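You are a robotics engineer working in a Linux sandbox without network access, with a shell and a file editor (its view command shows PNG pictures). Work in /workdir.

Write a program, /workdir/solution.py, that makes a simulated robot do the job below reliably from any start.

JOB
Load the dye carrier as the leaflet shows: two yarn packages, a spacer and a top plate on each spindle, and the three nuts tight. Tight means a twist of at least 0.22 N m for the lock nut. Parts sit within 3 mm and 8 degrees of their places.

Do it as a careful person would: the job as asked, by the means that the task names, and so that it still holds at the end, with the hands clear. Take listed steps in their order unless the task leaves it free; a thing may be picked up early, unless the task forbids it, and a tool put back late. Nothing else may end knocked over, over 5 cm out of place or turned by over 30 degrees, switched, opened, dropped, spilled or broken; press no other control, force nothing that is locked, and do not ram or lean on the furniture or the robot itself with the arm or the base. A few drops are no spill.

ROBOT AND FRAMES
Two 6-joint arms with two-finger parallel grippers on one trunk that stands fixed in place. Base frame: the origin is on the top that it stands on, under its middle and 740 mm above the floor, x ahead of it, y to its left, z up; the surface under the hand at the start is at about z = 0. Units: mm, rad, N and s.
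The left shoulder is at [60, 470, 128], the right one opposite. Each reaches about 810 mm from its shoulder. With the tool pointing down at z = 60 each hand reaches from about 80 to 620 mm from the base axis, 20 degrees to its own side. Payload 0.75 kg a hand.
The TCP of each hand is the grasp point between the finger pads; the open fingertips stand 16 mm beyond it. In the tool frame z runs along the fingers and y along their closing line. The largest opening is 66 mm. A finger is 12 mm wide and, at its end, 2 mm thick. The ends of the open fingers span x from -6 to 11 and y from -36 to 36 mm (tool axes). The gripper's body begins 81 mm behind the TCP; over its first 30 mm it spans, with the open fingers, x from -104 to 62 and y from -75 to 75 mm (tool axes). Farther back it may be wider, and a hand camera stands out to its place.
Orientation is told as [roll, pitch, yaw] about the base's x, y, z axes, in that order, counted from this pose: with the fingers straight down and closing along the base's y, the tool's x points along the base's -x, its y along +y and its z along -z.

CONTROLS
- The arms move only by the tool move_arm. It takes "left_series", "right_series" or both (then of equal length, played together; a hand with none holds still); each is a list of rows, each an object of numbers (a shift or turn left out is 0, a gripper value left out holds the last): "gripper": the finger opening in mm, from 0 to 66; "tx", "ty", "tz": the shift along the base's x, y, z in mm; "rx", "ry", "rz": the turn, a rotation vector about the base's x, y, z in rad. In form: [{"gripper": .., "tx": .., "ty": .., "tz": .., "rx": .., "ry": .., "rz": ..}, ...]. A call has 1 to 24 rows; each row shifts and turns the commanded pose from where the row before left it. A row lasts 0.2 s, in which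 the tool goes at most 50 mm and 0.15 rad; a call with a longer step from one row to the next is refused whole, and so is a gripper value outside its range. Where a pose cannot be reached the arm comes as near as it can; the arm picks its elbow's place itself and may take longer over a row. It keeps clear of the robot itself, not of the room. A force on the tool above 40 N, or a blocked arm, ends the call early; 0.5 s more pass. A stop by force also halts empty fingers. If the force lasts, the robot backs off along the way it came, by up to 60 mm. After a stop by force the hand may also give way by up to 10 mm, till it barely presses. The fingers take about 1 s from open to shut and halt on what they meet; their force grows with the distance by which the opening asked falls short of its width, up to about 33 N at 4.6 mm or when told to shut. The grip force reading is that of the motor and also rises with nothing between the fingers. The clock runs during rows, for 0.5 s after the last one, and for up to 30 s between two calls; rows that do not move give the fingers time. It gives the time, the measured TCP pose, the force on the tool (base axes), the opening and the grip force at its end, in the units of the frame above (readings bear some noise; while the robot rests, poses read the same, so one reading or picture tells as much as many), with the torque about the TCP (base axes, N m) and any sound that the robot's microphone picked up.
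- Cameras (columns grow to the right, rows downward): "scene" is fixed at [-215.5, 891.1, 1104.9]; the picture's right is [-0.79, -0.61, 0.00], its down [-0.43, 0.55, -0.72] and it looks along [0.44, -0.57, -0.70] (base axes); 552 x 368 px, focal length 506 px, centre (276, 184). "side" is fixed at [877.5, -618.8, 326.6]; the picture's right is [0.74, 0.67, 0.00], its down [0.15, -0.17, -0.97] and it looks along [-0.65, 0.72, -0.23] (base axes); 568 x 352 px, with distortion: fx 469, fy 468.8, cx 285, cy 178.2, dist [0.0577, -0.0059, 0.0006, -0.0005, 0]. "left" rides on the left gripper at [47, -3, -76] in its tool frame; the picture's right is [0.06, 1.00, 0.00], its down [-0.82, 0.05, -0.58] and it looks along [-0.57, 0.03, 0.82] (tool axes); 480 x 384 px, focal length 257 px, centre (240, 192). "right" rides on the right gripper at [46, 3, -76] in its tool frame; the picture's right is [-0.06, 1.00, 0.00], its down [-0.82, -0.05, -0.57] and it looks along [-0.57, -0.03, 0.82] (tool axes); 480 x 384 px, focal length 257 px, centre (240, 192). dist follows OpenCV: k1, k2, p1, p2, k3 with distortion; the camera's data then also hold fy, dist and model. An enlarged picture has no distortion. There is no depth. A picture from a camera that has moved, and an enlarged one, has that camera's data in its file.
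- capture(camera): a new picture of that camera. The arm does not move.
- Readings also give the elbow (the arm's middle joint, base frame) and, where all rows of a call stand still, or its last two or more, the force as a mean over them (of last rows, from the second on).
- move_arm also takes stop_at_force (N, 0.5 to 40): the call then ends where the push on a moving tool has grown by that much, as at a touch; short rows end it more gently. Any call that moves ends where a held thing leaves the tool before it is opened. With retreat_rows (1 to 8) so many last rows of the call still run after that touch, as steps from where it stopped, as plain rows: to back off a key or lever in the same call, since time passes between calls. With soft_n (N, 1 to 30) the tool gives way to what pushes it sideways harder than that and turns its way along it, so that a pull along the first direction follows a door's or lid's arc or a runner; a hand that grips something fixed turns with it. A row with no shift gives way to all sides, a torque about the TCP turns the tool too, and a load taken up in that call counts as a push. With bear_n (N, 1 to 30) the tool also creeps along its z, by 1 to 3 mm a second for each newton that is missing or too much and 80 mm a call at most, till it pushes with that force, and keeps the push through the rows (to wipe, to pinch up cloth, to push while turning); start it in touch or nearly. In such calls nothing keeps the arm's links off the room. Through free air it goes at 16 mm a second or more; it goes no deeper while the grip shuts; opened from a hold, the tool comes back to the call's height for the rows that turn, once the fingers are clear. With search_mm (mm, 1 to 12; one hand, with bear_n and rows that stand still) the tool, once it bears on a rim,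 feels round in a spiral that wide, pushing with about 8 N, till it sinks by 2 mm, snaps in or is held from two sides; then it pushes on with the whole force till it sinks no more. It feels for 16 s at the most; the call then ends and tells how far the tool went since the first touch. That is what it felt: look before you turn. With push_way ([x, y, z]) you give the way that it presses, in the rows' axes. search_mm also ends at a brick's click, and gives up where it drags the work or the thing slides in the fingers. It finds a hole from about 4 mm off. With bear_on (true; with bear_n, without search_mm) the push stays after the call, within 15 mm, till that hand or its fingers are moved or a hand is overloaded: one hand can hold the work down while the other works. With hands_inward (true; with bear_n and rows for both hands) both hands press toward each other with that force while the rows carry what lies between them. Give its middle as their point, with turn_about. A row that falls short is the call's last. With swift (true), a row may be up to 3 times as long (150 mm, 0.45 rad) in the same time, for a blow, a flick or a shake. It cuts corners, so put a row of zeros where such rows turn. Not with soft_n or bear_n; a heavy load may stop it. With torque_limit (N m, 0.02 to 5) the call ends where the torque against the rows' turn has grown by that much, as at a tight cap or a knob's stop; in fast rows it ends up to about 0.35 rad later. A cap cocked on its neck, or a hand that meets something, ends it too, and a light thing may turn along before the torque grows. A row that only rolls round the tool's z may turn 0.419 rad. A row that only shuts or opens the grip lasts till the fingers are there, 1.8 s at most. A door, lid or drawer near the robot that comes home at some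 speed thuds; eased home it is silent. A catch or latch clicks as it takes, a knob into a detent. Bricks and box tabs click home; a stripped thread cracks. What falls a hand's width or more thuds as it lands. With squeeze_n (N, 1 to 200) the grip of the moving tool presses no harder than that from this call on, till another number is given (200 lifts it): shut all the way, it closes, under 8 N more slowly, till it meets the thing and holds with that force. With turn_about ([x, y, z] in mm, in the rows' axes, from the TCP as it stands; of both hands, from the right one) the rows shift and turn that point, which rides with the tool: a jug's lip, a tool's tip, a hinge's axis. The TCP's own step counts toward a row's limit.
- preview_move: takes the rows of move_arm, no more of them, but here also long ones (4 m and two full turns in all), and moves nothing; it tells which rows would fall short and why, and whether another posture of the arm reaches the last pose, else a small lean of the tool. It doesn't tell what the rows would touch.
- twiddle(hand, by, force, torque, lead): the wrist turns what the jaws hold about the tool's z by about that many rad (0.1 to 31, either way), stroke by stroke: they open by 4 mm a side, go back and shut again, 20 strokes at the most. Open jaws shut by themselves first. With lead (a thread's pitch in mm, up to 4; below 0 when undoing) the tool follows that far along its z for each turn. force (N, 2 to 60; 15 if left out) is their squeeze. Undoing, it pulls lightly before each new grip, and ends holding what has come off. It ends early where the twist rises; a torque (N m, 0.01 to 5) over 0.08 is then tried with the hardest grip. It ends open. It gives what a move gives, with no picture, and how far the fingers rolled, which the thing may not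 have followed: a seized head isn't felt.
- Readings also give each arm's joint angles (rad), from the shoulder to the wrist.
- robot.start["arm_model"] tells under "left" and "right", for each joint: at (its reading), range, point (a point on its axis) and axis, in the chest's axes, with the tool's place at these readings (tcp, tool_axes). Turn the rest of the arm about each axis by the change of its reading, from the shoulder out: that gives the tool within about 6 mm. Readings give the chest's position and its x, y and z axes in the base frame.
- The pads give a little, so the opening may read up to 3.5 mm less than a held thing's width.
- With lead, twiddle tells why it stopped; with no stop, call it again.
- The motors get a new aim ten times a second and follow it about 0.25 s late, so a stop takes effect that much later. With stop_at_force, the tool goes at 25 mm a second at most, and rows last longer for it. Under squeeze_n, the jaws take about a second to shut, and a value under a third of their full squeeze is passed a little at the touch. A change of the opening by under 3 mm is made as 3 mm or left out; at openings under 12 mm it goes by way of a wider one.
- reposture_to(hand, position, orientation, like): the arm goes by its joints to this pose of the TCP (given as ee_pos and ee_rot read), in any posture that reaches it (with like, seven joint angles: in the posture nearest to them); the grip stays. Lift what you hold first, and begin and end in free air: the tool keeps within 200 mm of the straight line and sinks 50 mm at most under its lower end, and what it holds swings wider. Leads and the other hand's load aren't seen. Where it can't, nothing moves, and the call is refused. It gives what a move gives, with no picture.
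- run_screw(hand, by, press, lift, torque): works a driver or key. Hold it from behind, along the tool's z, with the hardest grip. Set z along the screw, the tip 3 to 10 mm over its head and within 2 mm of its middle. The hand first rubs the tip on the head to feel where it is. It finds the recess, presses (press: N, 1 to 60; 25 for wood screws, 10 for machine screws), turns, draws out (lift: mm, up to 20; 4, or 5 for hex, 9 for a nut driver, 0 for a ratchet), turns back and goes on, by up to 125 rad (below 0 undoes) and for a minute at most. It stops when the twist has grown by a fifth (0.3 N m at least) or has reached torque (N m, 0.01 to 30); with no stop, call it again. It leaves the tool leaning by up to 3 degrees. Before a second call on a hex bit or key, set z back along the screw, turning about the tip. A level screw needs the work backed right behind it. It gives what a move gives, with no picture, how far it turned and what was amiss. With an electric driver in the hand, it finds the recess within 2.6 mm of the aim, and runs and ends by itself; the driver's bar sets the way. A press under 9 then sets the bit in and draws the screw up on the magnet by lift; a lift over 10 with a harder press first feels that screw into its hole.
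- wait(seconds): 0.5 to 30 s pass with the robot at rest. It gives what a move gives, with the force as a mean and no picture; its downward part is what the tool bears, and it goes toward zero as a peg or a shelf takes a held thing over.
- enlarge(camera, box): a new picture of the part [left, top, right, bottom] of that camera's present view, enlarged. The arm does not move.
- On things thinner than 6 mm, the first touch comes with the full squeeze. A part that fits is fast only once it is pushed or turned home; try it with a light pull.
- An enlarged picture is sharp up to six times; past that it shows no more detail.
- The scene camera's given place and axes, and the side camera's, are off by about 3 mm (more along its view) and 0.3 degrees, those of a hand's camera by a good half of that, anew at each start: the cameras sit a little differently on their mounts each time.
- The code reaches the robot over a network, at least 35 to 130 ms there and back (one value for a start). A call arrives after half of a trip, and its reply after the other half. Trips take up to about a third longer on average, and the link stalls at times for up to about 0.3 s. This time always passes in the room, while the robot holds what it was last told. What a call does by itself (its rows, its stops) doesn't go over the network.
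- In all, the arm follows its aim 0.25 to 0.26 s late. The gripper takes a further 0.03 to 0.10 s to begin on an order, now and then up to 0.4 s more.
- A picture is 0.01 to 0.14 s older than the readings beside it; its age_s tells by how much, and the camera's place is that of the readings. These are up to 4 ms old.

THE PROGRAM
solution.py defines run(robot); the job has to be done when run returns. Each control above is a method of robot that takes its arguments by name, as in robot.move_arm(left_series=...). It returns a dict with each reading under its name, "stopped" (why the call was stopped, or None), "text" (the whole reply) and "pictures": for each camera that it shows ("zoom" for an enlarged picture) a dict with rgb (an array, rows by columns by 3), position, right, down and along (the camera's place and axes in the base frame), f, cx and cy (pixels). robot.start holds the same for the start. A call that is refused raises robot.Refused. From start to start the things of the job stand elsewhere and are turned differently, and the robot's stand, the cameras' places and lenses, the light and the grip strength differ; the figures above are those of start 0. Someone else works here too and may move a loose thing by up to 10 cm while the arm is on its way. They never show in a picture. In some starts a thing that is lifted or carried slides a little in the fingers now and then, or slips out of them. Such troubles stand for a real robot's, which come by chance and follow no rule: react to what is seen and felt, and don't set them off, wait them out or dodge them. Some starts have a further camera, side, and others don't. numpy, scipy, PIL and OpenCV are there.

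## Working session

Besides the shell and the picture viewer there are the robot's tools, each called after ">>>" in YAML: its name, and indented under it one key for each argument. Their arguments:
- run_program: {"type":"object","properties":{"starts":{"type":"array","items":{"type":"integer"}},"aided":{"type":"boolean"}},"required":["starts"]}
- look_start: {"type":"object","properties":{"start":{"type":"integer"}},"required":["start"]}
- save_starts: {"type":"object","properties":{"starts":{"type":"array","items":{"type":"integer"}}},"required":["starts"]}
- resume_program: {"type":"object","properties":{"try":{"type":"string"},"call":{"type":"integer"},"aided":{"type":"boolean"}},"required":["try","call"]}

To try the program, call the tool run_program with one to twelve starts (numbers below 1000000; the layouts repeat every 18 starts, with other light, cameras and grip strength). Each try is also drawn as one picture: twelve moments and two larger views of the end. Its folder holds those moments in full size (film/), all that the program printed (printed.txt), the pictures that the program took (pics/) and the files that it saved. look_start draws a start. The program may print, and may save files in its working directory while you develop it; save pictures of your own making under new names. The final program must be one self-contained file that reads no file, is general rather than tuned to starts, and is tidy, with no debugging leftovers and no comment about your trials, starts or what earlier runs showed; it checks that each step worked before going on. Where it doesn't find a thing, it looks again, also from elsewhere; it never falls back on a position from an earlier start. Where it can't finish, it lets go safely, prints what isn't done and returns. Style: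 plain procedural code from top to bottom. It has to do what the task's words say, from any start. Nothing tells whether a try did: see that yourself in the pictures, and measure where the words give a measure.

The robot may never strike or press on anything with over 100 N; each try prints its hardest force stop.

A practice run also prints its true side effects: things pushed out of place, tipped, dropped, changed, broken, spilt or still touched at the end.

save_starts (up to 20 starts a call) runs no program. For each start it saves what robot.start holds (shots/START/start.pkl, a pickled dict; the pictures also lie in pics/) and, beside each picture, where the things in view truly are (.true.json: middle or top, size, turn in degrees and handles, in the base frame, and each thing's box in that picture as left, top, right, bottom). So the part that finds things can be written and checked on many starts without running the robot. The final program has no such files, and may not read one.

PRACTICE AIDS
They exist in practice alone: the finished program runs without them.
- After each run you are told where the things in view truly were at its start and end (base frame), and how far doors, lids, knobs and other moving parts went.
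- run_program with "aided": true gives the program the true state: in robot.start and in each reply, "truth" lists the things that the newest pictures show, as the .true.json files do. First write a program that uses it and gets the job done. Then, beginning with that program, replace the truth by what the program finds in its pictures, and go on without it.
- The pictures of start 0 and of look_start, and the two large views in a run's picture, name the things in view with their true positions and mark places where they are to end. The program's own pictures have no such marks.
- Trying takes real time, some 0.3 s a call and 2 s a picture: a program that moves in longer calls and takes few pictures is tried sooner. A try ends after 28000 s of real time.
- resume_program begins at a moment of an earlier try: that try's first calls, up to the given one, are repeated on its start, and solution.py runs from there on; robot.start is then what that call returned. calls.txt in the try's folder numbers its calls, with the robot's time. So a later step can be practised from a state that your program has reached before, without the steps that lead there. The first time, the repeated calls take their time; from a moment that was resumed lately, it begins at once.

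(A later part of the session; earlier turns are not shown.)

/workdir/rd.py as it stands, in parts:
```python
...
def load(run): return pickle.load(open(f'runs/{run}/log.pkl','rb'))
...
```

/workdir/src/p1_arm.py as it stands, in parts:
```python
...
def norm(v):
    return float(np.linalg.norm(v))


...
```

>>> run_program:
  starts: [37,41,48,51]
  aided: true

```text
start 37: the program ran to its end; ended at 1410 s after 843 calls; force stops 0; side effects: none; picture: runs/022_start37/film.png
truly, at the start (base frame, mm): dye carrier middle [324.0, 47.0, 90.0], turned -98.0 degrees; cotton package middle [394.0, 389.0, 35.0], turned -88.0 degrees; spacer middle [335.0, -130.0, 10.0], turned -90.0 degrees; polyester package middle [238.0, 391.0, 27.0], turned 87.0 degrees; top plate middle [417.0, -130.0, 12.0], turned -90.0 degrees; cotton package middle [277.0, 301.0, 35.0], turned -88.0 degrees; spacer middle [335.0, -210.0, 10.0], turned -90.0 degrees; polyester package middle [397.0, 306.0, 27.0], turned -88.0 degrees; top plate middle [417.0, -210.0, 12.0], turned -90.0 degrees; cotton package middle [400.0, 223.0, 35.0], turned -88.0 degrees; spacer middle [335.0, -290.0, 10.0], turned -90.0 degrees; polyester package middle [280.0, 219.0, 27.0], turned -88.0 degrees; top plate middle [417.0, -290.0, 12.0], turned -90.0 degrees; lock nut middle [236.0, -150.0, 13.0], turned 2.0 degrees; lock nut middle [243.0, -228.0, 13.0], turned 134.0 degrees; lock nut middle [166.0, -277.0, 8.0], turned 82.0 degrees
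truly, at the end (base frame, mm): dye carrier middle [304.0, 45.0, 90.0], turned -63.0 degrees; cotton package middle [356.0, 70.0, 62.0], turned -62.0 degrees; spacer middle [301.0, -13.0, 97.0], turned -74.0 degrees; polyester package middle [256.0, 77.0, 124.0], turned -78.0 degrees; top plate middle [301.0, -13.0, 153.0], turned -65.0 degrees; cotton package middle [256.0, 77.0, 62.0], turned -24.0 degrees; spacer middle [356.0, 71.0, 97.0], turned -15.0 degrees; polyester package middle [301.0, -13.0, 124.0], turned -63.0 degrees; top plate middle [356.0, 71.0, 153.0], turned 88.0 degrees; cotton package middle [301.0, -13.0, 62.0], turned -50.0 degrees; spacer middle [256.0, 77.0, 97.0], turned 113.0 degrees; polyester package middle [356.0, 71.0, 124.0], turned -28.0 degrees; top plate middle [256.0, 77.0, 153.0], turned 112.0 degrees; lock nut middle [301.0, -13.0, 167.0], turned -31.0 degrees; lock nut middle [356.0, 71.0, 167.0], turned -102.0 degrees; lock nut middle [256.0, 77.0, 167.0], turned -63.0 degrees
1 [-0.01 -0.22  0.31] [-2.2  1.8  0.6] 29.00 [-0.58 -0.11  0.43]
817 1386   twist 0.30 [-0.09 -0.12  0.3 ] [-0.7 -0.4 -0.4] 29.00 [-0.64  0.32  0.43]
818 1386   twist 0.30 [-0.13 -0.01  0.3 ] [-1.4  1.3  0.2] 29.00 [-0.83  0.32  0.43]
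819 1387   twist 0.27 [-0.19  0.01  0.27] [-1.5  3.   0. ] 29.00 [-1.    0.34  0.73]
820 1388   twist 0.26 [-0.13 -0.11  0.26] [-2.   3.3 -0.4] 29.00 [-1.41  0.76  0.72]
821 1389   twist 0.23 [-0.05 -0.1   0.23] [-1.3  3.1  0.9] 29.00 [-2.01 -0.05  0.72]
822 1390   twist 0.21 [-0.12 -0.04  0.21] [-2.7  5.1 -0.1] 28.50 [-2.41  0.06  0.59]
823 1391   twist 0.18 [-0.02 -0.04  0.18] [-3.   5.8  0.2] 28.80 [-2.78  0.18  1.18]
824 1391   twist 0.19 [ 0.03 -0.1   0.19] [-2.8  5.   0.1] 28.50 [-2.36  0.16  0.63]
825 1392   twist 0.20 [ 0.   -0.14  0.2 ] [-2.6  5.6 -0.8] 28.50 [-2.35  0.23  0.63]
826 1394   stroke 0.15 [1.92 0.5  0.64] 0.01 [ 2.  -3.1  2. ] 41.60
828 1395   carrier [-0.14 -0.11  0.  ] 0.03 0.45
828 1395   fit nut [257.51  75.41 174.39] [ 0. -0.  1.] 0.38 1.00
828 1395   offset [1.44 0.23 0.16] [('dye ', [304.0, 45.0, 90.0], -63.0), ('lock', [301.0, -13.0, 167.0], -31.0), ('lock', [356.0, 71.0, 167.0], -102.0), ('lock', [256.0, 76.0, 167.0], -61.0)]
830 1398   twist 0.34 [-0.09 -0.26  0.34] [-1.   1.6 -0.9] 28.80 [1.44 0.24 0.16]
831 1399   twist 0.35 [-0.09 -0.14  0.35] [-0.9  1.9  0.8] 28.80 [1.04 0.15 0.17]
832 1400   twist 0.36 [-0.13 -0.11  0.36] [-1.2  0.8 -0.5] 29.00 [0.82 0.3  0.17]
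833 1400   twist 0.30 [-0.14 -0.11  0.3 ] [-0.9  4.1 -0.3] 29.00 [0.01 0.18 0.17]
834 1401   twist 0.30 [0.2 0.  0.3] [ 1.5 -1.8  3.3] 29.00 [0.42 0.19 0.17]
835 1402   twist 0.26 [-0.12 -0.11  0.26] [-1.6  1.3  0.4] 29.00 [0.48 0.18 0.77]
836 1403   twist 0.29 [-0.18  0.03  0.29] [-2.9  2.8 -0.4] 29.00 [-0.08  0.6   0.33]
837 1404   twist 0.28 [-0.13 -0.01  0.28] [-3.8  4.9 -0.5] 29.00 [-0.35  0.21  0.34]
838 1405   twist 0.21 [ 0.19 -0.01  0.21] [-0.7  1.1 -0.2] 28.80 [-0.34  0.22  0.34]
839 1406   twist 0.15 [-0.14 -0.1   0.15] [-3.2  5.7  0.2] 28.80 [-0.29  0.23  0.94]
The carrier is loaded and the three nuts are tight.
.
.
.
.
.
.
.
.
.
.
.
.
.
.
.
.
.
.
.
.
.
.
.
.
.
.
.
.
.
.
.
.
.
.
.
.

cpu 324.97629535 t 1410.1 calls 843 [{'cotton': 91, 'spacer': 101, 'polyester': 145, 'plate': 159, 'nut': np.float64(174.55924628275022)}, {'cotton': 91, 'spacer': 101, 'polyester': 145, 'plate': 159, 'nut': np.float64(174.36446095060873)}, {'cotton': 91, 'spacer': 101, 'polyester': 145, 'plate': 159, 'nut': np.float64(174.39220562030653)}]

start 41: the program ran to its end; ended at 1486 s after 891 calls; force stops 0; side effects: none; picture: runs/022_start41/film.png
truly, at the start (base frame, mm): dye carrier middle [412.0, -5.0, 90.0], turned -100.0 degrees; cotton package middle [410.0, 372.0, 36.0], turned -37.0 degrees; spacer middle [385.0, -180.0, 10.0], turned -90.0 degrees; polyester package middle [236.0, 387.0, 24.0], turned 133.0 degrees; top plate middle [467.0, -180.0, 12.0], turned -90.0 degrees; cotton package middle [237.0, 274.0, 32.0], turned 32.0 degrees; spacer middle [385.0, -260.0, 10.0], turned -90.0 degrees; polyester package middle [450.0, 267.0, 27.0], turned -92.0 degrees; top plate middle [467.0, -260.0, 12.0], turned -90.0 degrees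; cotton package middle [406.0, 197.0, 35.0], turned 83.0 degrees; spacer middle [354.0, -354.0, 10.0], turned 127.0 degrees; polyester package middle [486.0, 179.0, 27.0], turned -2.0 degrees; top plate middle [467.0, -340.0, 12.0], turned -90.0 degrees; lock nut middle [243.0, -256.0, 10.0], turned -149.0 degrees; lock nut middle [326.0, -163.0, 13.0], turned -11.0 degrees; lock nut middle [196.0, -399.0, 8.0], turned -141.0 degrees
truly, at the end (base frame, mm): dye carrier middle [404.0, -12.0, 90.0], turned -92.0 degrees; cotton package middle [462.0, -14.0, 62.0], turned -4.0 degrees; spacer middle [374.0, -61.0, 97.0], turned -40.0 degrees; polyester package middle [462.0, -14.0, 124.0], turned -92.0 degrees; top plate middle [374.0, -61.0, 153.0], turned -41.0 degrees; cotton package middle [374.0, -61.0, 62.0], turned 175.0 degrees; spacer middle [378.0, 40.0, 97.0], turned -23.0 degrees; polyester package middle [374.0, -61.0, 124.0], turned -89.0 degrees; top plate middle [462.0, -14.0, 153.0], turned -35.0 degrees; cotton package middle [377.0, 40.0, 62.0], turned 56.0 degrees; spacer middle [462.0, -14.0, 97.0], turned -45.0 degrees; polyester package middle [377.0, 40.0, 124.0], turned -30.0 degrees; top plate middle [377.0, 40.0, 153.0], turned 0.0 degrees; lock nut middle [378.0, 40.0, 167.0], turned -14.0 degrees; lock nut middle [373.0, -61.0, 167.0], turned 33.0 degrees; lock nut middle [462.0, -14.0, 167.0], turned 42.0 degrees
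.24] [ 3.  -4.2 11.6] 28.80 [ 3.24 -0.43  5.15]
862 1459   twist 0.23 [0.19 0.07 0.23] [ 4.  -6.1 11.9] 28.80 [ 3.35 -0.33  4.63]
863 1460   twist 0.24 [0.19 0.11 0.24] [ 4.9 -5.7 11.4] 29.00 [3.6  0.4  4.33]
864 1461   twist 0.22 [0.13 0.14 0.22] [ 3.2 -2.4  5.7] 29.00 [ 3.82 -0.11  4.33]
865 1462   twist 0.22 [0.16 0.08 0.22] [ 4.6 -5.2  5.7] 29.00 [ 3.93 -0.52  3.75]
866 1462   twist 0.19 [0.05 0.04 0.19] [ 1.5 -1.4  5. ] 29.00 [ 4.3  -0.64  3.87]
867 1463   twist 0.15 [0.16 0.08 0.15] [ 6.4 -7.5 10.9] 29.00 [ 4.18 -0.56  3.97]
868 1464   twist 0.10 [0.18 0.07 0.1 ] [ 6.8 -7.6 11.6] 29.00 [ 4.29 -0.98  3.25]
869 1466   stroke 0.15 [ 0.11 -0.04  5.01] -0.04 [-6.1  9.7 -4.5] 42.00
871 1467   carrier [0.22 0.04 0.  ] -0.07 0.46
871 1467   fit nut [379.51  36.72 176.52] [ 0. -0.  1.] 0.44 1.00
871 1467   offset [-0.23  0.73  5.11] [('dye ', [404.0, -12.0, 90.0], -92.0), ('lock', [376.0, 39.0, 167.0], -12.0), ('lock', [373.0, -62.0, 167.0], 34.0), ('lock', [462.0, -14.0, 167.0], 43.0)]
873 1472   offset [-0.09 -0.87 -1.26] [('dye ', [404.0, -12.0, 90.0], -92.0), ('lock', [376.0, 39.0, 167.0], -12.0), ('lock', [373.0, -62.0, 167.0], 34.0), ('lock', [462.0, -14.0, 167.0], 43.0)]
875 1474   twist 0.24 [0.08 0.12 0.24] [  7.9 -11.7   4.2] 28.60 [-0.3   1.   -0.21]
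876 1474   twist 0.27 [-0.09 -0.14  0.27] [ 1.5 -3.  -0.7] 28.60 [-0.7   0.08 -0.11]
877 1475   twist 0.29 [0.09 0.15 0.29] [  6.8 -12.1   3.3] 28.60 [-0.81  0.09 -0.88]
878 1476   twist 0.23 [-0.05 -0.14  0.23] [-2.7  3.2 -5.4] 28.60 [-1.12 -0.16 -0.29]
879 1477   twist 0.36 [ 0.25 -0.03  0.36] [ 6.4 -8.6  4.1] 28.60 [-1.44  0.06 -0.09]
880 1478   twist 0.29 [0.2  0.03 0.29] [ 5.3 -9.3  3.5] 28.80 [-1.75 -0.57 -0.52]
881 1479   twist 0.25 [-0.01  0.01  0.25] [ 0.6 -1.1 -0.4] 28.80 [-1.77 -0.52 -0.52]
882 1480   twist 0.28 [ 0.05 -0.08  0.28] [ 0.3 -1.6  0.3] 28.80 [-1.73  0.34 -0.52]
883 1480   twist 0.18 [0.23 0.06 0.18] [ 5. -7.  4.] 28.60 [-2.4   0.14 -0.38]
884 1481   twist 0.25 [0.32 0.08 0.25] [ 3.2 -5.3  3.8] 28.60 [-2.66 -0.41  0.91]
The carrier is loaded and the three nuts are tight.
.
.
.
.
.
.
.
.
.
.
.
.
.
.
.
.
.
.
.
.
.
.
.
.
.
.
.
.
.
.
.
.
.
.
.
.

cpu 266.798263925 t 1486.3 calls 888 [{'cotton': 91, 'spacer': 101, 'polyester': 145, 'plate': 159, 'nut': np.float64(174.86588218985239)}, {'cotton': 91, 'spacer': 101, 'polyester': 145, 'plate': 159, 'nut': np.float64(174.78312704554128)}, {'cotton': 91, 'spacer': 101, 'polyester': 145, 'plate': 159, 'nut': np.float64(176.5172672265641)}]

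start 48: the program ran to its end; ended at 1486 s after 843 calls; force stops 0; side effects: none; picture: runs/022_start48/film.png
truly, at the start (base frame, mm): dye carrier middle [198.0, -14.0, 90.0], turned 5.0 degrees; cotton package middle [341.0, 343.0, 35.0], turned -87.0 degrees; spacer middle [285.0, -180.0, 10.0], turned -90.0 degrees; polyester package middle [216.0, 402.0, 24.0], turned 129.0 degrees; top plate middle [367.0, -180.0, 12.0], turned -90.0 degrees; cotton package middle [244.0, 304.0, 35.0], turned 67.0 degrees; spacer middle [285.0, -260.0, 10.0], turned -90.0 degrees; polyester package middle [141.0, 180.0, 24.0], turned -26.0 degrees; top plate middle [367.0, -260.0, 12.0], turned -90.0 degrees; cotton package middle [307.0, 220.0, 35.0], turned 26.0 degrees; spacer middle [285.0, -340.0, 10.0], turned -90.0 degrees; polyester package middle [231.0, 170.0, 27.0], turned -87.0 degrees; top plate middle [367.0, -340.0, 12.0], turned -90.0 degrees; lock nut middle [227.0, -159.0, 13.0], turned -77.0 degrees; lock nut middle [203.0, -260.0, 13.0], turned -90.0 degrees; lock nut middle [94.0, -346.0, 8.0], turned -165.0 degrees
truly, at the end (base frame, mm): dye carrier middle [248.0, -24.0, 90.0], turned 35.0 degrees; cotton package middle [305.0, -18.0, 62.0], turned -79.0 degrees; spacer middle [224.0, -76.0, 97.0], turned -44.0 degrees; polyester package middle [214.0, 24.0, 124.0], turned -65.0 degrees; top plate middle [224.0, -76.0, 153.0], turned -34.0 degrees; cotton package middle [214.0, 24.0, 62.0], turned 82.0 degrees; spacer middle [305.0, -18.0, 97.0], turned 164.0 degrees; polyester package middle [223.0, -77.0, 124.0], turned -6.0 degrees; top plate middle [305.0, -19.0, 153.0], turned 107.0 degrees; cotton package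 middle [224.0, -77.0, 62.0], turned -8.0 degrees; spacer middle [214.0, 24.0, 97.0], turned -179.0 degrees; polyester package middle [306.0, -18.0, 124.0], turned -34.0 degrees; top plate middle [214.0, 24.0, 153.0], turned 136.0 degrees; lock nut middle [223.0, -76.0, 167.0], turned -55.0 degrees; lock nut middle [305.0, -18.0, 167.0], turned 122.0 degrees; lock nut middle [214.0, 24.0, 167.0], turned 98.0 degrees
0), ('lock', [223.0, -77.0, 167.0], -55.0), ('lock', [305.0, -18.0, 167.0], 122.0), ('lock', [214.0, 24.0, 167.0], 118.0)]
819 1463   twist 0.11 [-0.3   0.12  0.11] [-1.6  3.6 -0.3] 28.80 [-1.34  1.15  0.1 ]
820 1464   twist 0.18 [-0.28  0.12  0.18] [-1.4  3.3  0.4] 28.80 [-0.85  0.82  0.7 ]
821 1465   twist 0.14 [-0.25  0.15  0.14] [-2.4  2.2 -0.9] 28.80 [-1.15  0.82 -0.26]
822 1465   twist 0.20 [-0.3   0.19  0.2 ] [-3.1  2.6 -0.3] 28.80 [-1.13  0.86 -0.26]
823 1466   twist 0.22 [-0.26  0.1   0.22] [-2.   3.4 -0.3] 28.80 [-1.06  0.89 -0.44]
824 1467   twist 0.18 [-0.3   0.25  0.18] [-2.4  3.4 -0.1] 28.80 [-1.36  1.33 -0.2 ]
825 1468   twist 0.24 [-0.3   0.24  0.24] [-1.3 -0.8  0.1] 28.80 [-0.92  1.35  0.41]
826 1468   twist 0.23 [-0.23  0.06  0.23] [-2.2  2.5 -0.1] 28.80 [-0.87  1.38  0.41]
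827 1469   twist 0.27 [-0.23  0.08  0.27] [-2.7  3.   0. ] 28.80 [-1.08  1.01  0.41]
828 1470   twist 0.30 [-0.26  0.2   0.3 ] [-3.3  3.4  0.3] 28.80 [-1.18  0.98  0.36]
829 1472   stroke 0.15 [ 0.29 -0.31 -2.12] -0.01 [ 1.1 -4.1  1.2] 41.80
831 1473   carrier [-0.02 -0.02  0.  ] -0.07 0.47
831 1473   fit nut [224.63  18.56 174.44] [ 0. -0.  1.] 0.38 1.00
831 1473   offset [ 0.29 -0.27 -2.17] [('dye ', [248.0, -24.0, 90.0], 35.0), ('lock', [223.0, -77.0, 167.0], -55.0), ('lock', [305.0, -18.0, 167.0], 122.0), ('lock', [214.0, 24.0, 167.0], 103.0)]
833 1476   twist 0.24 [0.04 0.14 0.24] [ 1.1 -5.3  4. ] 28.20 [-0.32  0.46 -2.41]
834 1477   twist 0.19 [0.01 0.12 0.19] [-1.1 -4.7  3.2] 28.50 [ 0.01  1.36 -2.41]
835 1478   twist 0.26 [-0.08  0.1   0.26] [-0.1 -2.7 -0.8] 28.50 [ 0.08  0.96 -2.41]
836 1478   twist 0.21 [-0.22  0.01  0.21] [-1.4  1.2 -1.1] 28.50 [-0.3   0.93 -2.41]
837 1479   twist 0.30 [-0.14  0.05  0.3 ] [-2.4  0.7  0.1] 28.50 [-0.7   1.48 -2.41]
838 1480   twist 0.35 [-0.19  0.07  0.35] [-3.2  1.7 -0.2] 28.50 [-0.26  1.5  -1.81]
839 1481   twist 0.29 [-0.04  0.02  0.29] [-2.4  1.3  0.2] 28.50 [-0.39  1.31 -2.71]
840 1482   twist 0.43 [-0.07  0.09  0.43] [-2.5 -0.5  1.3] 28.50 [-0.46  1.32 -1.75]
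The carrier is loaded and the three nuts are tight.
.
.
.
.
.
.
.
.
.
.
.
.
.
.
.
.
.
.
.
.
.
.
.
.
.
.
.
.
.
.
.
.
.
.
.
.

cpu 332.644877278 t 1486.2 calls 844 [{'cotton': 91, 'spacer': 101, 'polyester': 145, 'plate': 159, 'nut': np.float64(176.06403603101649)}, {'cotton': 91, 'spacer': 101, 'polyester': 145, 'plate': 159, 'nut': np.float64(175.11983102320403)}, {'cotton': 91, 'spacer': 101, 'polyester': 145, 'plate': 159, 'nut': np.float64(174.43507237188223)}]

start 51: the program ran to its end; ended at 1983 s after 1260 calls; force stops 0; side effects: none; picture: runs/022_start51/film.png
truly, at the start (base frame, mm): dye carrier middle [422.0, -15.0, 90.0], turned -92.0 degrees; cotton package middle [445.0, 333.0, 35.0], turned -90.0 degrees; spacer middle [407.0, -186.0, 10.0], turned -89.0 degrees; polyester package middle [213.0, 390.0, 22.0], turned -136.0 degrees; top plate middle [489.0, -184.0, 12.0], turned -89.0 degrees; cotton package middle [283.0, 245.0, 35.0], turned -37.0 degrees; spacer middle [408.0, -266.0, 10.0], turned -89.0 degrees; polyester package middle [445.0, 250.0, 27.0], turned -90.0 degrees; top plate middle [490.0, -264.0, 12.0], turned -89.0 degrees; cotton package middle [445.0, 167.0, 35.0], turned -90.0 degrees; spacer middle [410.0, -346.0, 10.0], turned -89.0 degrees; polyester package middle [369.0, 169.0, 27.0], turned -176.0 degrees; top plate middle [492.0, -344.0, 12.0], turned -89.0 degrees; lock nut middle [294.0, -191.0, 13.0], turned -27.0 degrees; lock nut middle [242.0, -282.0, 8.0], turned 2.0 degrees; lock nut middle [174.0, -306.0, 8.0], turned 96.0 degrees
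truly, at the end (base frame, mm): dye carrier middle [416.0, -23.0, 90.0], turned -84.0 degrees; cotton package middle [474.0, -16.0, 62.0], turned -52.0 degrees; spacer middle [474.0, -16.0, 97.0], turned -100.0 degrees; polyester package middle [393.0, -75.0, 124.0], turned 35.0 degrees; top plate middle [474.0, -17.0, 153.0], turned -63.0 degrees; cotton package middle [382.0, 24.0, 62.0], turned -8.0 degrees; spacer middle [393.0, -75.0, 97.0], turned -33.0 degrees; polyester package middle [474.0, -17.0, 124.0], turned -59.0 degrees; top plate middle [382.0, 24.0, 153.0], turned -34.0 degrees; cotton package middle [393.0, -75.0, 62.0], turned -165.0 degrees; spacer middle [382.0, 24.0, 97.0], turned 35.0 degrees; polyester package middle [382.0, 24.0, 124.0], turned -158.0 degrees; top plate middle [393.0, -75.0, 153.0], turned -12.0 degrees; lock nut middle [382.0, 24.0, 167.0], turned -20.0 degrees; lock nut middle [474.0, -16.0, 167.0], turned 158.0 degrees; lock nut middle [393.0, -76.0, 167.0], turned -134.0 degrees
58   twist 0.29 [-0.1   0.05  0.29] [3.3 0.7 4.7] 28.80 [-0.51  1.25  3.06]
1234 1959   twist 0.30 [-0.07  0.03  0.3 ] [ 0.3 -3.6  0.3] 28.80 [-0.08  1.31  2.6 ]
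1235 1960   twist 0.26 [-0.05  0.03  0.26] [-0.1 -2.1 -0.2] 29.00 [-0.05  1.31  2.6 ]
1236 1960   twist 0.22 [-0.01 -0.18  0.22] [-3.7 -5.6  0.1] 29.00 [-0.08  0.9   3.19]
1237 1961   twist 0.22 [-0.19 -0.03  0.22] [5.2 2.9 6.1] 29.00 [0.28 0.9  3.06]
1238 1962   twist 0.20 [-0.08 -0.11  0.2 ] [1.5 0.5 1.4] 29.10 [-0.05  0.61  2.01]
1239 1963   twist 0.15 [-0.19  0.02  0.15] [3.4 0.3 6.5] 29.10 [-0.23  0.62  2.5 ]
1240 1964   twist 0.18 [-0.12  0.07  0.18] [5.2 2.  4.7] 29.00 [0.2  0.59 2.5 ]
1241 1964   twist 0.09 [-0.02 -0.22  0.09] [-3.7 -6.4  0.1] 29.00 [0.31 0.58 2.63]
1242 1965   twist 0.11 [-0.14  0.03  0.11] [5.4 3.2 6.5] 29.00 [0.17 0.58 3.56]
1243 1966   stroke 0.15 [ 0.26 -1.72  2.66] -0.02 [3.1 3.3 2.6] 41.90
1245 1968   carrier [-0.25 -0.41  0.  ] -0.00 0.37
1245 1968   fit nut [399.97 -64.46 173.27] [0. 0. 1.] 0.45 1.00
1245 1968   offset [ 0.45 -1.35  1.56] [('dye ', [416.0, -23.0, 90.0], -84.0), ('lock', [382.0, 24.0, 167.0], -20.0), ('lock', [474.0, -16.0, 167.0], 158.0), ('lock', [393.0, -76.0, 167.0], -133.0)]
1247 1971   twist 0.26 [ 0.05 -0.19  0.26] [ 3.  -0.2 -0.6] 28.60 [0.94 1.35 1.26]
1248 1972   twist 0.25 [ 0.01 -0.21  0.25] [-3.4 -7.5 -1.8] 28.80 [0.54 0.86 0.63]
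1249 1973   twist 0.31 [0.02 0.   0.31] [-0.5 -3.7  0. ] 28.80 [0.58 0.85 1.1 ]
1250 1974   twist 0.28 [-0.04 -0.07  0.28] [ 0.2 -3.2  0.9] 29.00 [0.5  0.82 1.22]
1251 1974   twist 0.26 [-0.02 -0.04  0.26] [ 1.6 -1.7  0. ] 29.00 [0.53 0.81 1.22]
1252 1975   twist 0.17 [ 0.05 -0.19  0.17] [-2.9 -5.2 -5.8] 29.10 [0.45 0.79 1.58]
1253 1976   twist 0.25 [ 0.03 -0.03  0.25] [-1.  -2.9 -0.4] 29.10 [0.15 0.79 0.99]
1254 1977   twist 0.20 [-0.03  0.    0.2 ] [ 2.3 -0.6  1.6] 29.10 [0.44 1.42 0.99]
1255 1978   twist 0.11 [ 0.03 -0.22  0.11] [-4.  -8.3 -2.1] 29.00 [0.29 1.22 0.95]
1256 1978   twist 0.08 [-0.19 -0.03  0.08] [5.8 3.8 6. ] 29.00 [0.22 0.81 0.53]
The carrier is loaded and the three nuts are tight.
.
.
.
.
.
.
.
.
.
.
.
.
.
.
.
.
.
.
.
.
.
.
.
.
.
.
.
.
.
.
.
.
.
.
.
.

cpu 452.846085877 t 1983.4 calls 1260 [{'cotton': 91, 'spacer': 101, 'polyester': 145, 'plate': 159, 'nut': np.float64(174.59615832226768)}, {'cotton': 91, 'spacer': 101, 'polyester': 145, 'plate': 159, 'nut': np.float64(174.3203011799572)}, {'cotton': 91, 'spacer': 101, 'polyester': 145, 'plate': 159, 'nut': np.float64(173.27210977292074)}]
```

```bash
cd /workdir && cat > summ.py <<'E'
import sys,re,pickle
import numpy as np
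for run in sys.argv[1:]:
    print('=====',run)
    txt=open(f'runs/{run}/printed.txt').read().split('\n')
    ev=[l[:150] for l in txt if re.search(r'again|gone|STOP|refused|travel|on spindle|TIGHTEN|Traceback|Error|Not done|lost',l) and 'torque grew' not in l]
    print('\n'.join(re.sub(r'np.float64\((-?\d\.\d\d)\d*\)',r'\1',e) for e in ev))
    try: L=pickle.load(open(f'runs/{run}/log.pkl','rb'))
    except Exception: continue
    last=None;out=[]
    for i,(n,k,r) in enumerate(L):
        c=[t['centre'][:2]+[t['yaw']] for t in r.get('truth',[]) if 'carrier' in t['name']]
        if c and (last is None or np.abs(np.array(c[0])-last).max()>3): out.append(f'{i}:{[int(x) for x in c[0]]}'); last=np.array(c[0])
    print('carrier',' '.join(out))
    print('loads',[(int(l.split()[0]),l.split()[3][:3]+l.split()[4]) for l in txt if ' LOAD ' in l])
E
python3 summ.py 022_start37 022_start41 022_start48 022_start51
```

```text
===== 022_start37
435 630 refused right [0.76 0.03 2.04 0.63 1.1  1.4 ] [ 1.18 -0.02  1.61 -0.11  1.03 -2.82]
452 659 travel right 3 30.02
525 764 TIGHTEN {'hand': 'right', 'index': 0, 'tilt': np.float64(0.0), 'heading': np.float64(0.0), 'span': 2.9}
565 881 STOP right stopped in row 17 (right hand): the held thing left the tool; the commanded pose is now the measured one []
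611 933 again [308.06  42.02   0.  ] 21640280.97 0.49
611 933 TIGHTEN {'hand': 'right', 'index': 0, 'tilt': np.float64(0.0), 'heading': np.float64(0.0), 'span': 2.9}
623 985 STOP right stopped in row 17 (right hand): the held thing left the tool; the commanded pose is now the measured one []
631 996 TIGHTEN {'hand': 'right', 'index': 0, 'tilt': np.float64(0.0), 'heading': np.float64(0.0), 'span': 2.9}
642 1023 STOP right stopped in row 17 (right hand): the held thing left the tool; the commanded pose is now the measured one []
653 1037 TIGHTEN {'hand': 'left', 'index': 1, 'tilt': np.float64(0.0), 'heading': np.float64(0.0), 'span': 2.9}
695 1147 STOP left stopped in row 17 (left hand): the held thing left the tool; the commanded pose is now the measured one []
743 1200 again [302.68  29.34   0.  ] 21640281.18 0.49
743 1200 TIGHTEN {'hand': 'left', 'index': 1, 'tilt': np.float64(0.0), 'heading': np.float64(0.0), 'span': 2.9}
762 1270 STOP left stopped in row 16 (left hand): the held thing left the tool; the commanded pose is now the measured one []
775 1286 TIGHTEN {'hand': 'left', 'index': 2, 'tilt': np.float64(0.0), 'heading': np.float64(0.0), 'span': 2.9}
carrier 0:[324, 47, -98] 557:[320, 47, -95] 565:[305, 41, -83] 623:[290, 35, -71] 642:[281, 32, -62] 689:[282, 36, -59] 695:[282, 47, -52] 697:[294, 30, -70] 701:[300, 30, -71] 756:[301, 35, -68] 762:[302, 46, -61]
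loads [(42, 'cot0'), (68, 'cot1'), (103, 'cot2'), (134, 'spa0'), (175, 'spa1'), (204, 'spa2'), (232, 'pol0'), (262, 'pol1'), (293, 'pol2'), (327, 'pla0'), (364, 'pla1'), (394, 'pla2'), (422, 'nut0'), (452, 'nut1'), (489, 'nut2')]
===== 022_start41
 71 111 refused left [-0.99  0.52  0.64 -0.11  1.33 -2.87] [-1.19  0.25  1.25  0.44  1.03  2.54]
108 166 travel left 2 37.08
109 168 refused left [-1.14  0.51  0.74  0.36  1.25  2.68] [-0.91  0.23  1.27 -0.27  1.01 -2.58]
230 349 refused right [ 0.64  0.23  1.81 -0.41  1.59 -0.64] [0.6  0.42 1.08 0.52 1.24 2.27]
329 495 refused left [-0.47 -0.11  2.17  0.06  1.6  -0.2 ] [-0.81  0.37  1.16 -0.18  0.95 -2.74]
591 868 TIGHTEN {'hand': 'right', 'index': 0, 'tilt': np.float64(0.0), 'heading': np.float64(0.0), 'span': 2.9}
627 961 STOP right stopped in row 17 (right hand): the held thing left the tool; the commanded pose is now the measured one []
660 996 TIGHTEN {'hand': 'right', 'index': 1, 'tilt': 0.34, 'heading': 0.87, 'span': np.float64(0.
814 1343 TIGHTEN {'hand': 'left', 'index': 2, 'tilt': np.float64(0.0), 'heading': np.float64(0.0), 'span': 2.9}
carrier 0:[412, -5, -100] 627:[397, -9, -90] 723:[401, -7, -87] 767:[403, -11, -90]
loads [(42, 'cot0'), (128, 'cot1'), (160, 'cot2'), (189, 'spa0'), (217, 'spa1'), (251, 'spa2'), (282, 'pol0'), (318, 'pol1'), (344, 'pol2'), (373, 'pla0'), (406, 'pla1'), (439, 'pla2'), (467, 'nut0'), (500, 'nut1'), (553, 'nut2')]
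===== 022_start48
105 150  pick gone
143 187 again [205.78 -18.01   0.  ] 6229530.63 0.45
535 753 TIGHTEN {'hand': 'right', 'index': 0, 'tilt': 0.17, 'heading': 2.79, 'span': np.float64(1.
643 1103 TIGHTEN {'hand': 'right', 'index': 1, 'tilt': np.float64(0.0), 'heading': np.float64(0.0), 'span': 2.9}
682 1209 STOP right stopped in row 11 (right hand): the held thing left the tool; the commanded pose is now the measured one []
690 1218 TIGHTEN {'hand': 'right', 'index': 1, 'tilt': np.float64(0.0), 'heading': np.float64(0.0), 'span': 2.9}
701 1241 STOP right stopped in row 17 (right hand): the held thing left the tool; the commanded pose is now the measured one []
747 1290 again [252.3  -31.78   0.  ] 6229531.11 0.48
747 1290 TIGHTEN {'hand': 'right', 'index': 1, 'tilt': np.float64(0.0), 'heading': np.float64(0.0), 'span': 2.9}
759 1336 STOP right stopped in row 7 (right hand): the held thing left the tool; the commanded pose is now the measured one []
773 1352 TIGHTEN {'hand': 'left', 'index': 2, 'tilt': np.float64(0.0), 'heading': np.float64(0.0), 'span': 2.9}
carrier 0:[198, -14, 5] 682:[211, -13, 15] 701:[217, -20, 8] 703:[244, -27, 32] 759:[248, -24, 36]
loads [(42, 'cot0'), (70, 'cot1'), (98, 'cot2'), (143, 'cot2'), (174, 'spa0'), (201, 'spa1'), (230, 'spa2'), (260, 'pol0'), (290, 'pol1'), (319, 'pol2'), (347, 'pla0'), (377, 'pla1'), (407, 'pla2'), (441, 'nut0'), (479, 'nut1'), (508, 'nut2')]
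===== 022_start51
122 177 refused left [-0.9   0.23  1.11  0.59  1.45  2.08] [-0.95  0.3   1.22 -0.22  0.91 -2.82]
213 294 again [428.79  -6.25   0.  ] -82346955.39 0.45
213 294   on spindle 101.31
573 810 TIGHTEN {'hand': 'right', 'index': 0, 'tilt': 0.41, 'heading': 0.87, 'span': np.float64(0.
592 845 TIGHTEN {'hand': 'left', 'index': 0, 'tilt': 0.41, 'heading': 5.41, 'span': np.float64(0.68
592 845 travel right 2 160.25
611 870 TIGHTEN {'hand': 'right', 'index': 0, 'tilt': 0.41, 'heading': 0.87, 'span': np.float64(0.
611 870 travel left 2 33.01
641 928 TIGHTEN {'hand': 'left', 'index': 0, 'tilt': 0.41, 'heading': 5.41, 'span': np.float64(0.68
641 928 travel right 2 197.38
927 1430 TIGHTEN {'hand': 'left', 'index': 1, 'tilt': 0.05, 'heading': 5.41, 'span': 2.9}
971 1480 again [433.71   6.45   0.  ] -82346955.21 0.51
971 1480 TIGHTEN {'hand': 'left', 'index': 1, 'tilt': np.float64(0.0), 'heading': np.float64(0.0), 'span': 2.9}
1045 1643 STOP left stopped in row 17 (left hand): the held thing left the tool; the commanded pose is now the measured one []
1082 1688 STOP left stopped in row 16 (left hand): the held thing left the tool; the commanded pose is now the measured one []
1090 1698 TIGHTEN {'hand': 'left', 'index': 1, 'tilt': np.float64(0.0), 'heading': np.float64(0.0), 'span': 2.9}
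1102 1728 STOP left stopped in row 17 (left hand): the held thing left the tool; the commanded pose is now the measured one []
1128 1755 TIGHTEN {'hand': 'right', 'index': 2, 'tilt': np.float64(0.0), 'heading': np.float64(0.0), 'span': 2.9}
1166 1850 STOP right stopped in row 17 (right hand): the held thing left the tool; the commanded pose is now the measured one []
1213 1901 again [422.88 -12.84   0.  ] -82346955.26 0.50
1213 1901 TIGHTEN {'hand': 'right', 'index': 2, 'tilt': np.float64(0.0), 'heading': np.float64(0.0), 'span': 2.9}
1227 1950 STOP right stopped in row 8 (right hand): the held thing left the tool; the commanded pose is now the measured one []
carrier 0:[422, -15, -92] 686:[425, -12, -88] 786:[426, -8, -85] 886:[427, -4, -82] 1045:[429, 9, -71] 1047:[425, 5, -66] 1082:[414, 10, -67] 1084:[408, 1, -62] 1102:[391, -3, -75] 1166:[403, -25, -92] 1168:[421, -19, -81] 1169:[416, -22, -83] 1227:[418, -18, -84] 1229:[416, -23, -84]
loads [(42, 'cot0'), (81, 'cot1'), (109, 'cot2'), (138, 'spa0'), (213, 'spa1'), (246, 'spa2'), (279, 'pol0'), (308, 'pol1'), (336, 'pol2'), (371, 'pla0'), (405, 'pla1'), (442, 'pla2'), (469, 'nut0'), (499, 'nut1'), (532, 'nut2')]
```

View /workdir/runs/022_start48/film.png

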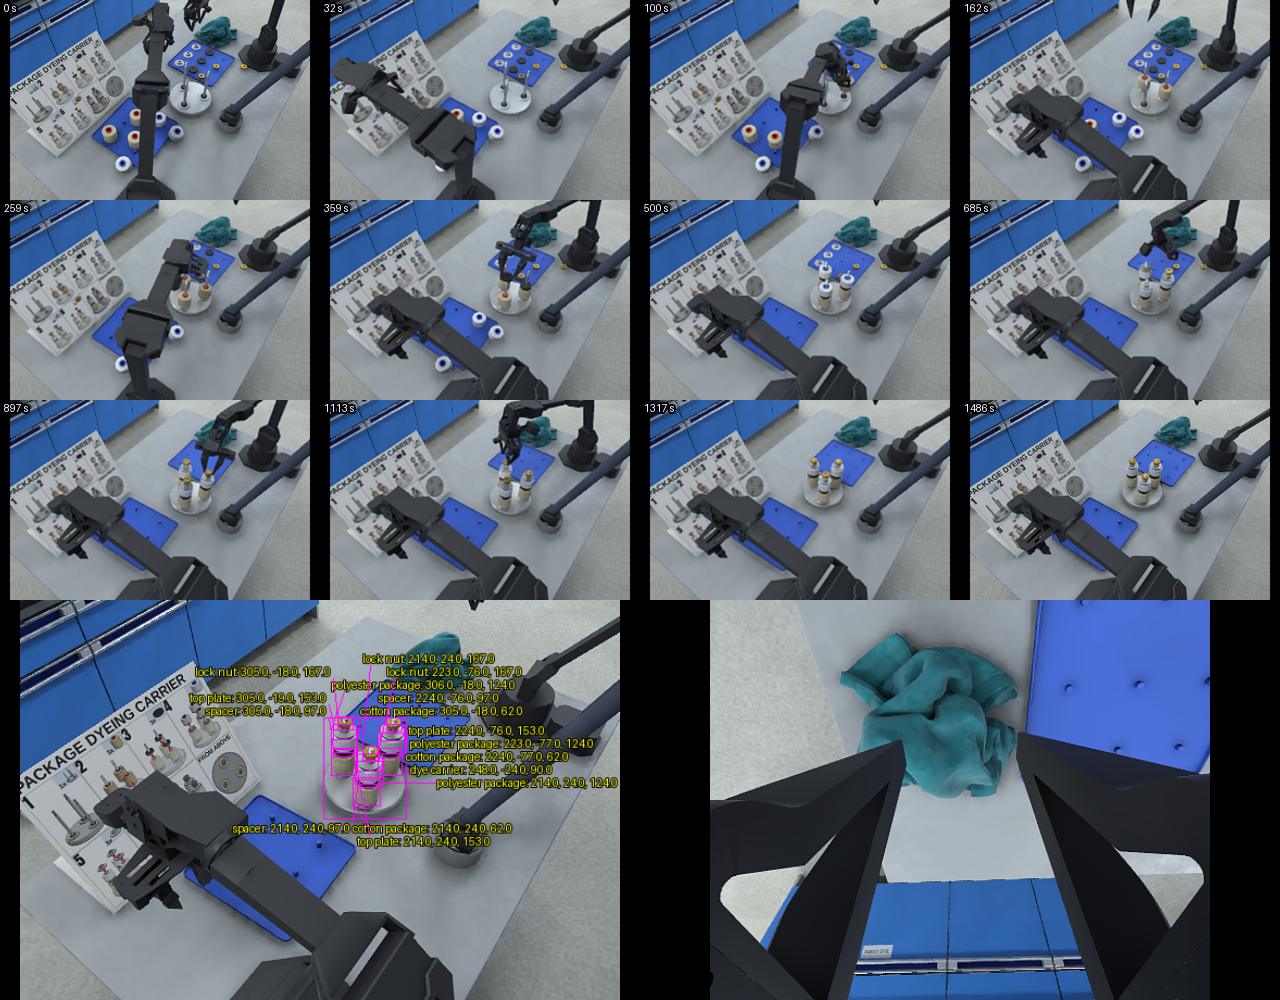

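```bash
cd /workdir && cat > tw.py <<'E'
import sys,re,pickle
import numpy as np
run=sys.argv[1];a,b=int(sys.argv[2]),int(sys.argv[3])
L=pickle.load(open(f'runs/{run}/log.pkl','rb'))
for i in range(a,min(b,len(L))):
    n,k,r=L[i]
    if n not in('move_arm','twiddle'): continue
    h='left' if 'left_series' in k or k.get('hand')=='left' else 'right'
    tcp=np.array(r[h+'_ee_pos'])
    nut=[t for t in r.get('truth',[]) if 'nut' in t['name']];nut=min(nut,key=lambda t:np.linalg.norm(t['centre']-tcp)) if nut else None
    car=[t for t in r.get('truth',[]) if 'carrier' in t['name']]
    print(i,round(r['t']),len(k.get(h+'_series',[])),k.get('squeeze_n',''),'roll',r[h+'_joint angles'][6],'yaw%.0f'%np.degrees(r[h+'_ee_rot'][2]),'w',r[h+'_gripper_width'],'F',r[h+'_grip_force'],'tq',r[h+'_ft_torque'][2],'nut',nut and (nut['centre'][2],nut['yaw'],nut['foot_top_z'][1]),'car',car and car[0]['yaw'],(r['stopped'] or '')[:50])
E
python3 tw.py 022_start37 548 570; python3 tw.py 022_start37 616 653;  python3 tw.py 022_start37 800 843
```

```text
549 828 17 20 roll 2.875 yaw-101 w 28.8 F 17.3 tq 0.01 nut (172.0, 48.0, 180.0) car -97.0 
550 834 17  roll -2.901 yaw-130 w 41.9 F 0.2 tq 0.02 nut (172.0, 47.0, 180.0) car -97.0 
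553 843 17 20 roll 2.876 yaw-101 w 29.0 F 18.1 tq 0.01 nut (171.0, 74.0, 178.0) car -95.0 
554 847 17  roll -2.901 yaw-131 w 42.1 F 0.0 tq -0.01 nut (171.0, 74.0, 178.0) car -95.0 
557 854 17 20 roll 2.869 yaw-101 w 28.8 F 17.0 tq 0.09 nut (170.0, 109.0, 177.0) car -95.0 
558 859 17  roll -2.897 yaw-131 w 41.9 F 0.0 tq 0.03 nut (170.0, 109.0, 177.0) car -95.0 
561 867 17 20 roll 2.882 yaw-102 w 28.8 F 17.9 tq 0.05 nut (168.0, 138.0, 176.0) car -94.0 
562 872 17  roll -2.897 yaw-131 w 41.6 F 0.0 tq 0.03 nut (168.0, 138.0, 176.0) car -94.0 
565 881 17 20 roll 2.889 yaw-102 w 0.0 F 21.9 tq 0.05 nut (168.0, -45.0, 176.0) car -83.0 stopped in row 17 (right hand): the held thing lef
567 885 10  roll -0.152 yaw72 w 42.1 F 0.0 tq 0.01 nut (167.0, -45.0, 175.0) car -83.0 
617 971 4  roll -2.915 yaw-130 w 66.0 F 0.1 tq 0.02 nut (167.0, -45.0, 175.0) car -83.0 
620 976 5  roll -2.915 yaw-130 w 66.0 F 0.1 tq 0.03 nut (167.0, -45.0, 175.0) car -83.0 
623 985 17 20 roll 2.782 yaw-96 w 0.0 F 4.0 tq 0.03 nut (168.0, -36.0, 176.0) car -71.0 stopped in row 17 (right hand): the held thing lef
625 990 10  roll -0.145 yaw71 w 42.3 F 0.1 tq 0.02 nut (167.0, -36.0, 175.0) car -71.0 
628 994 1 200 roll -0.154 yaw72 w 52.4 F 0.0 tq 0.01 nut (167.0, -36.0, 175.0) car -71.0 
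629 995 4  roll -0.155 yaw72 w 52.4 F 0.2 tq -0.01 nut (167.0, -36.0, 175.0) car -71.0 
633 1004 1 200 roll -2.908 yaw-130 w 66.0 F 0.0 tq 0.05 nut (167.0, -36.0, 175.0) car -71.0 
636 1008 4  roll -2.913 yaw-130 w 66.0 F 0.2 tq 0.01 nut (167.0, -36.0, 175.0) car -71.0 
639 1012 5  roll -2.911 yaw-130 w 66.0 F 0.0 tq 0.01 nut (167.0, -36.0, 175.0) car -71.0 
642 1023 17 20 roll 2.527 yaw-80 w 0.0 F 21.6 tq 0.04 nut (167.0, -29.0, 175.0) car -62.0 stopped in row 17 (right hand): the held thing lef
644 1027 9  roll -0.147 yaw71 w 42.3 F 0.0 tq -0.01 nut (167.0, -29.0, 175.0) car -62.0 
647 1030 2  roll -0.159 yaw72 w 42.3 F 0.0 tq 0.03 nut (167.0, -29.0, 175.0) car -62.0 
648 1032 5  roll -0.155 yaw72 w 42.3 F 0.0 tq 0.04 nut (167.0, -29.0, 175.0) car -62.0 
649 1033 1 200 roll -0.155 yaw72 w 28.5 F 27.8 tq -0.04 nut (167.0, -29.0, 175.0) car -62.0 
650 1034 1  roll -0.145 yaw71 w 28.5 F 28.1 tq 0.27 nut (167.0, -29.0, 175.0) car -62.0 
651 1035 1  roll -0.12 yaw70 w 28.5 F 28.2 tq 0.4 nut (167.0, -30.0, 175.0) car -62.0 
652 1036 1 200 roll -0.096 yaw68 w 41.4 F 0.0 tq 0.02 nut (167.0, -30.0, 175.0) car -62.0 
802 1355 17 20 roll -2.915 yaw131 w 28.8 F 17.6 tq 0.07 nut (169.0, 102.0, 177.0) car -63.0 
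803 1359 17  roll 2.857 yaw102 w 41.6 F 0.1 tq 0.02 nut (169.0, 101.0, 177.0) car -63.0 
806 1366 17 20 roll -2.908 yaw132 w 29.2 F 17.6 tq 0.01 nut (168.0, 130.0, 176.0) car -63.0 
807 1370 17  roll 2.857 yaw102 w 42.1 F 0.1 tq 0.0 nut (168.0, 130.0, 176.0) car -63.0 
810 1377 17 20 roll -0.695 yaw-101 w 28.3 F 15.5 tq -0.21 nut (167.0, -59.0, 175.0) car -63.0 stopped in row 13 (left hand): the torque grew by 
812 1380 4  roll 0.108 yaw-56 w 42.1 F 0.0 tq -0.03 nut (167.0, -59.0, 175.0) car -63.0 
815 1384 1 200 roll 0.12 yaw-55 w 29.0 F 27.2 tq -0.05 nut (167.0, -59.0, 175.0) car -63.0 
816 1385 1  roll 0.113 yaw-55 w 29.0 F 28.5 tq 0.31 nut (167.0, -59.0, 175.0) car -63.0 
817 1386 1  roll 0.086 yaw-57 w 29.0 F 28.1 tq 0.3 nut (167.0, -59.0, 175.0) car -63.0 
818 1386 1  roll 0.056 yaw-58 w 29.0 F 28.3 tq 0.3 nut (167.0, -60.0, 175.0) car -63.0 
819 1387 1  roll 0.021 yaw-61 w 29.0 F 28.3 tq 0.27 nut (167.0, -60.0, 175.0) car -63.0 
820 1388 1  roll -0.005 yaw-62 w 29.0 F 28.1 tq 0.26 nut (167.0, -60.0, 175.0) car -63.0 
821 1389 1  roll -0.047 yaw-64 w 29.0 F 28.1 tq 0.23 nut (167.0, -61.0, 175.0) car -63.0 
822 1390 1  roll -0.072 yaw-66 w 28.5 F 27.8 tq 0.21 nut (167.0, -61.0, 175.0) car -63.0 
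823 1391 1  roll -0.108 yaw-68 w 28.8 F 28.6 tq 0.18 nut (167.0, -61.0, 175.0) car -63.0 
824 1391 1  roll -0.133 yaw-69 w 28.5 F 27.7 tq 0.19 nut (167.0, -61.0, 175.0) car -63.0 
825 1392 1  roll -0.162 yaw-71 w 28.5 F 28.2 tq 0.2 nut (167.0, -61.0, 175.0) car -63.0 
826 1394 3  roll 0.112 yaw-55 w 41.6 F 0.0 tq 0.01 nut (167.0, -61.0, 175.0) car -63.0 
829 1397 1 200 roll 0.12 yaw-55 w 28.8 F 28.1 tq -0.03 nut (167.0, -61.0, 175.0) car -63.0 
830 1398 1  roll 0.119 yaw-55 w 28.8 F 27.7 tq 0.34 nut (167.0, -61.0, 175.0) car -63.0 
831 1399 1  roll 0.089 yaw-57 w 28.8 F 27.4 tq 0.35 nut (167.0, -62.0, 175.0) car -63.0 
832 1400 1  roll 0.059 yaw-58 w 29.0 F 28.2 tq 0.36 nut (167.0, -62.0, 175.0) car -63.0 
833 1400 1  roll 0.024 yaw-60 w 29.0 F 27.5 tq 0.3 nut (167.0, -62.0, 175.0) car -63.0 
834 1401 1  roll -0.009 yaw-62 w 29.0 F 27.7 tq 0.3 nut (167.0, -63.0, 175.0) car -63.0 
835 1402 1  roll -0.038 yaw-64 w 29.0 F 27.5 tq 0.26 nut (167.0, -63.0, 175.0) car -63.0 
836 1403 1  roll -0.066 yaw-65 w 29.0 F 28.1 tq 0.29 nut (167.0, -63.0, 175.0) car -63.0 
837 1404 1  roll -0.096 yaw-67 w 29.0 F 28.0 tq 0.28 nut (167.0, -63.0, 175.0) car -63.0 
838 1405 1  roll -0.136 yaw-70 w 28.8 F 27.4 tq 0.21 nut (167.0, -63.0, 175.0) car -63.0 
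839 1406 1  roll -0.166 yaw-71 w 28.8 F 27.7 tq 0.15 nut (167.0, -64.0, 175.0) car -63.0 
840 1407 1 200 roll -0.182 yaw-72 w 41.9 F 0.0 tq 0.01 nut (167.0, -63.0, 175.0) car -63.0 
841 1408 4  roll -0.18 yaw-72 w 41.9 F 0.0 tq 0.01 nut (167.0, -63.0, 175.0) car -63.0 
```

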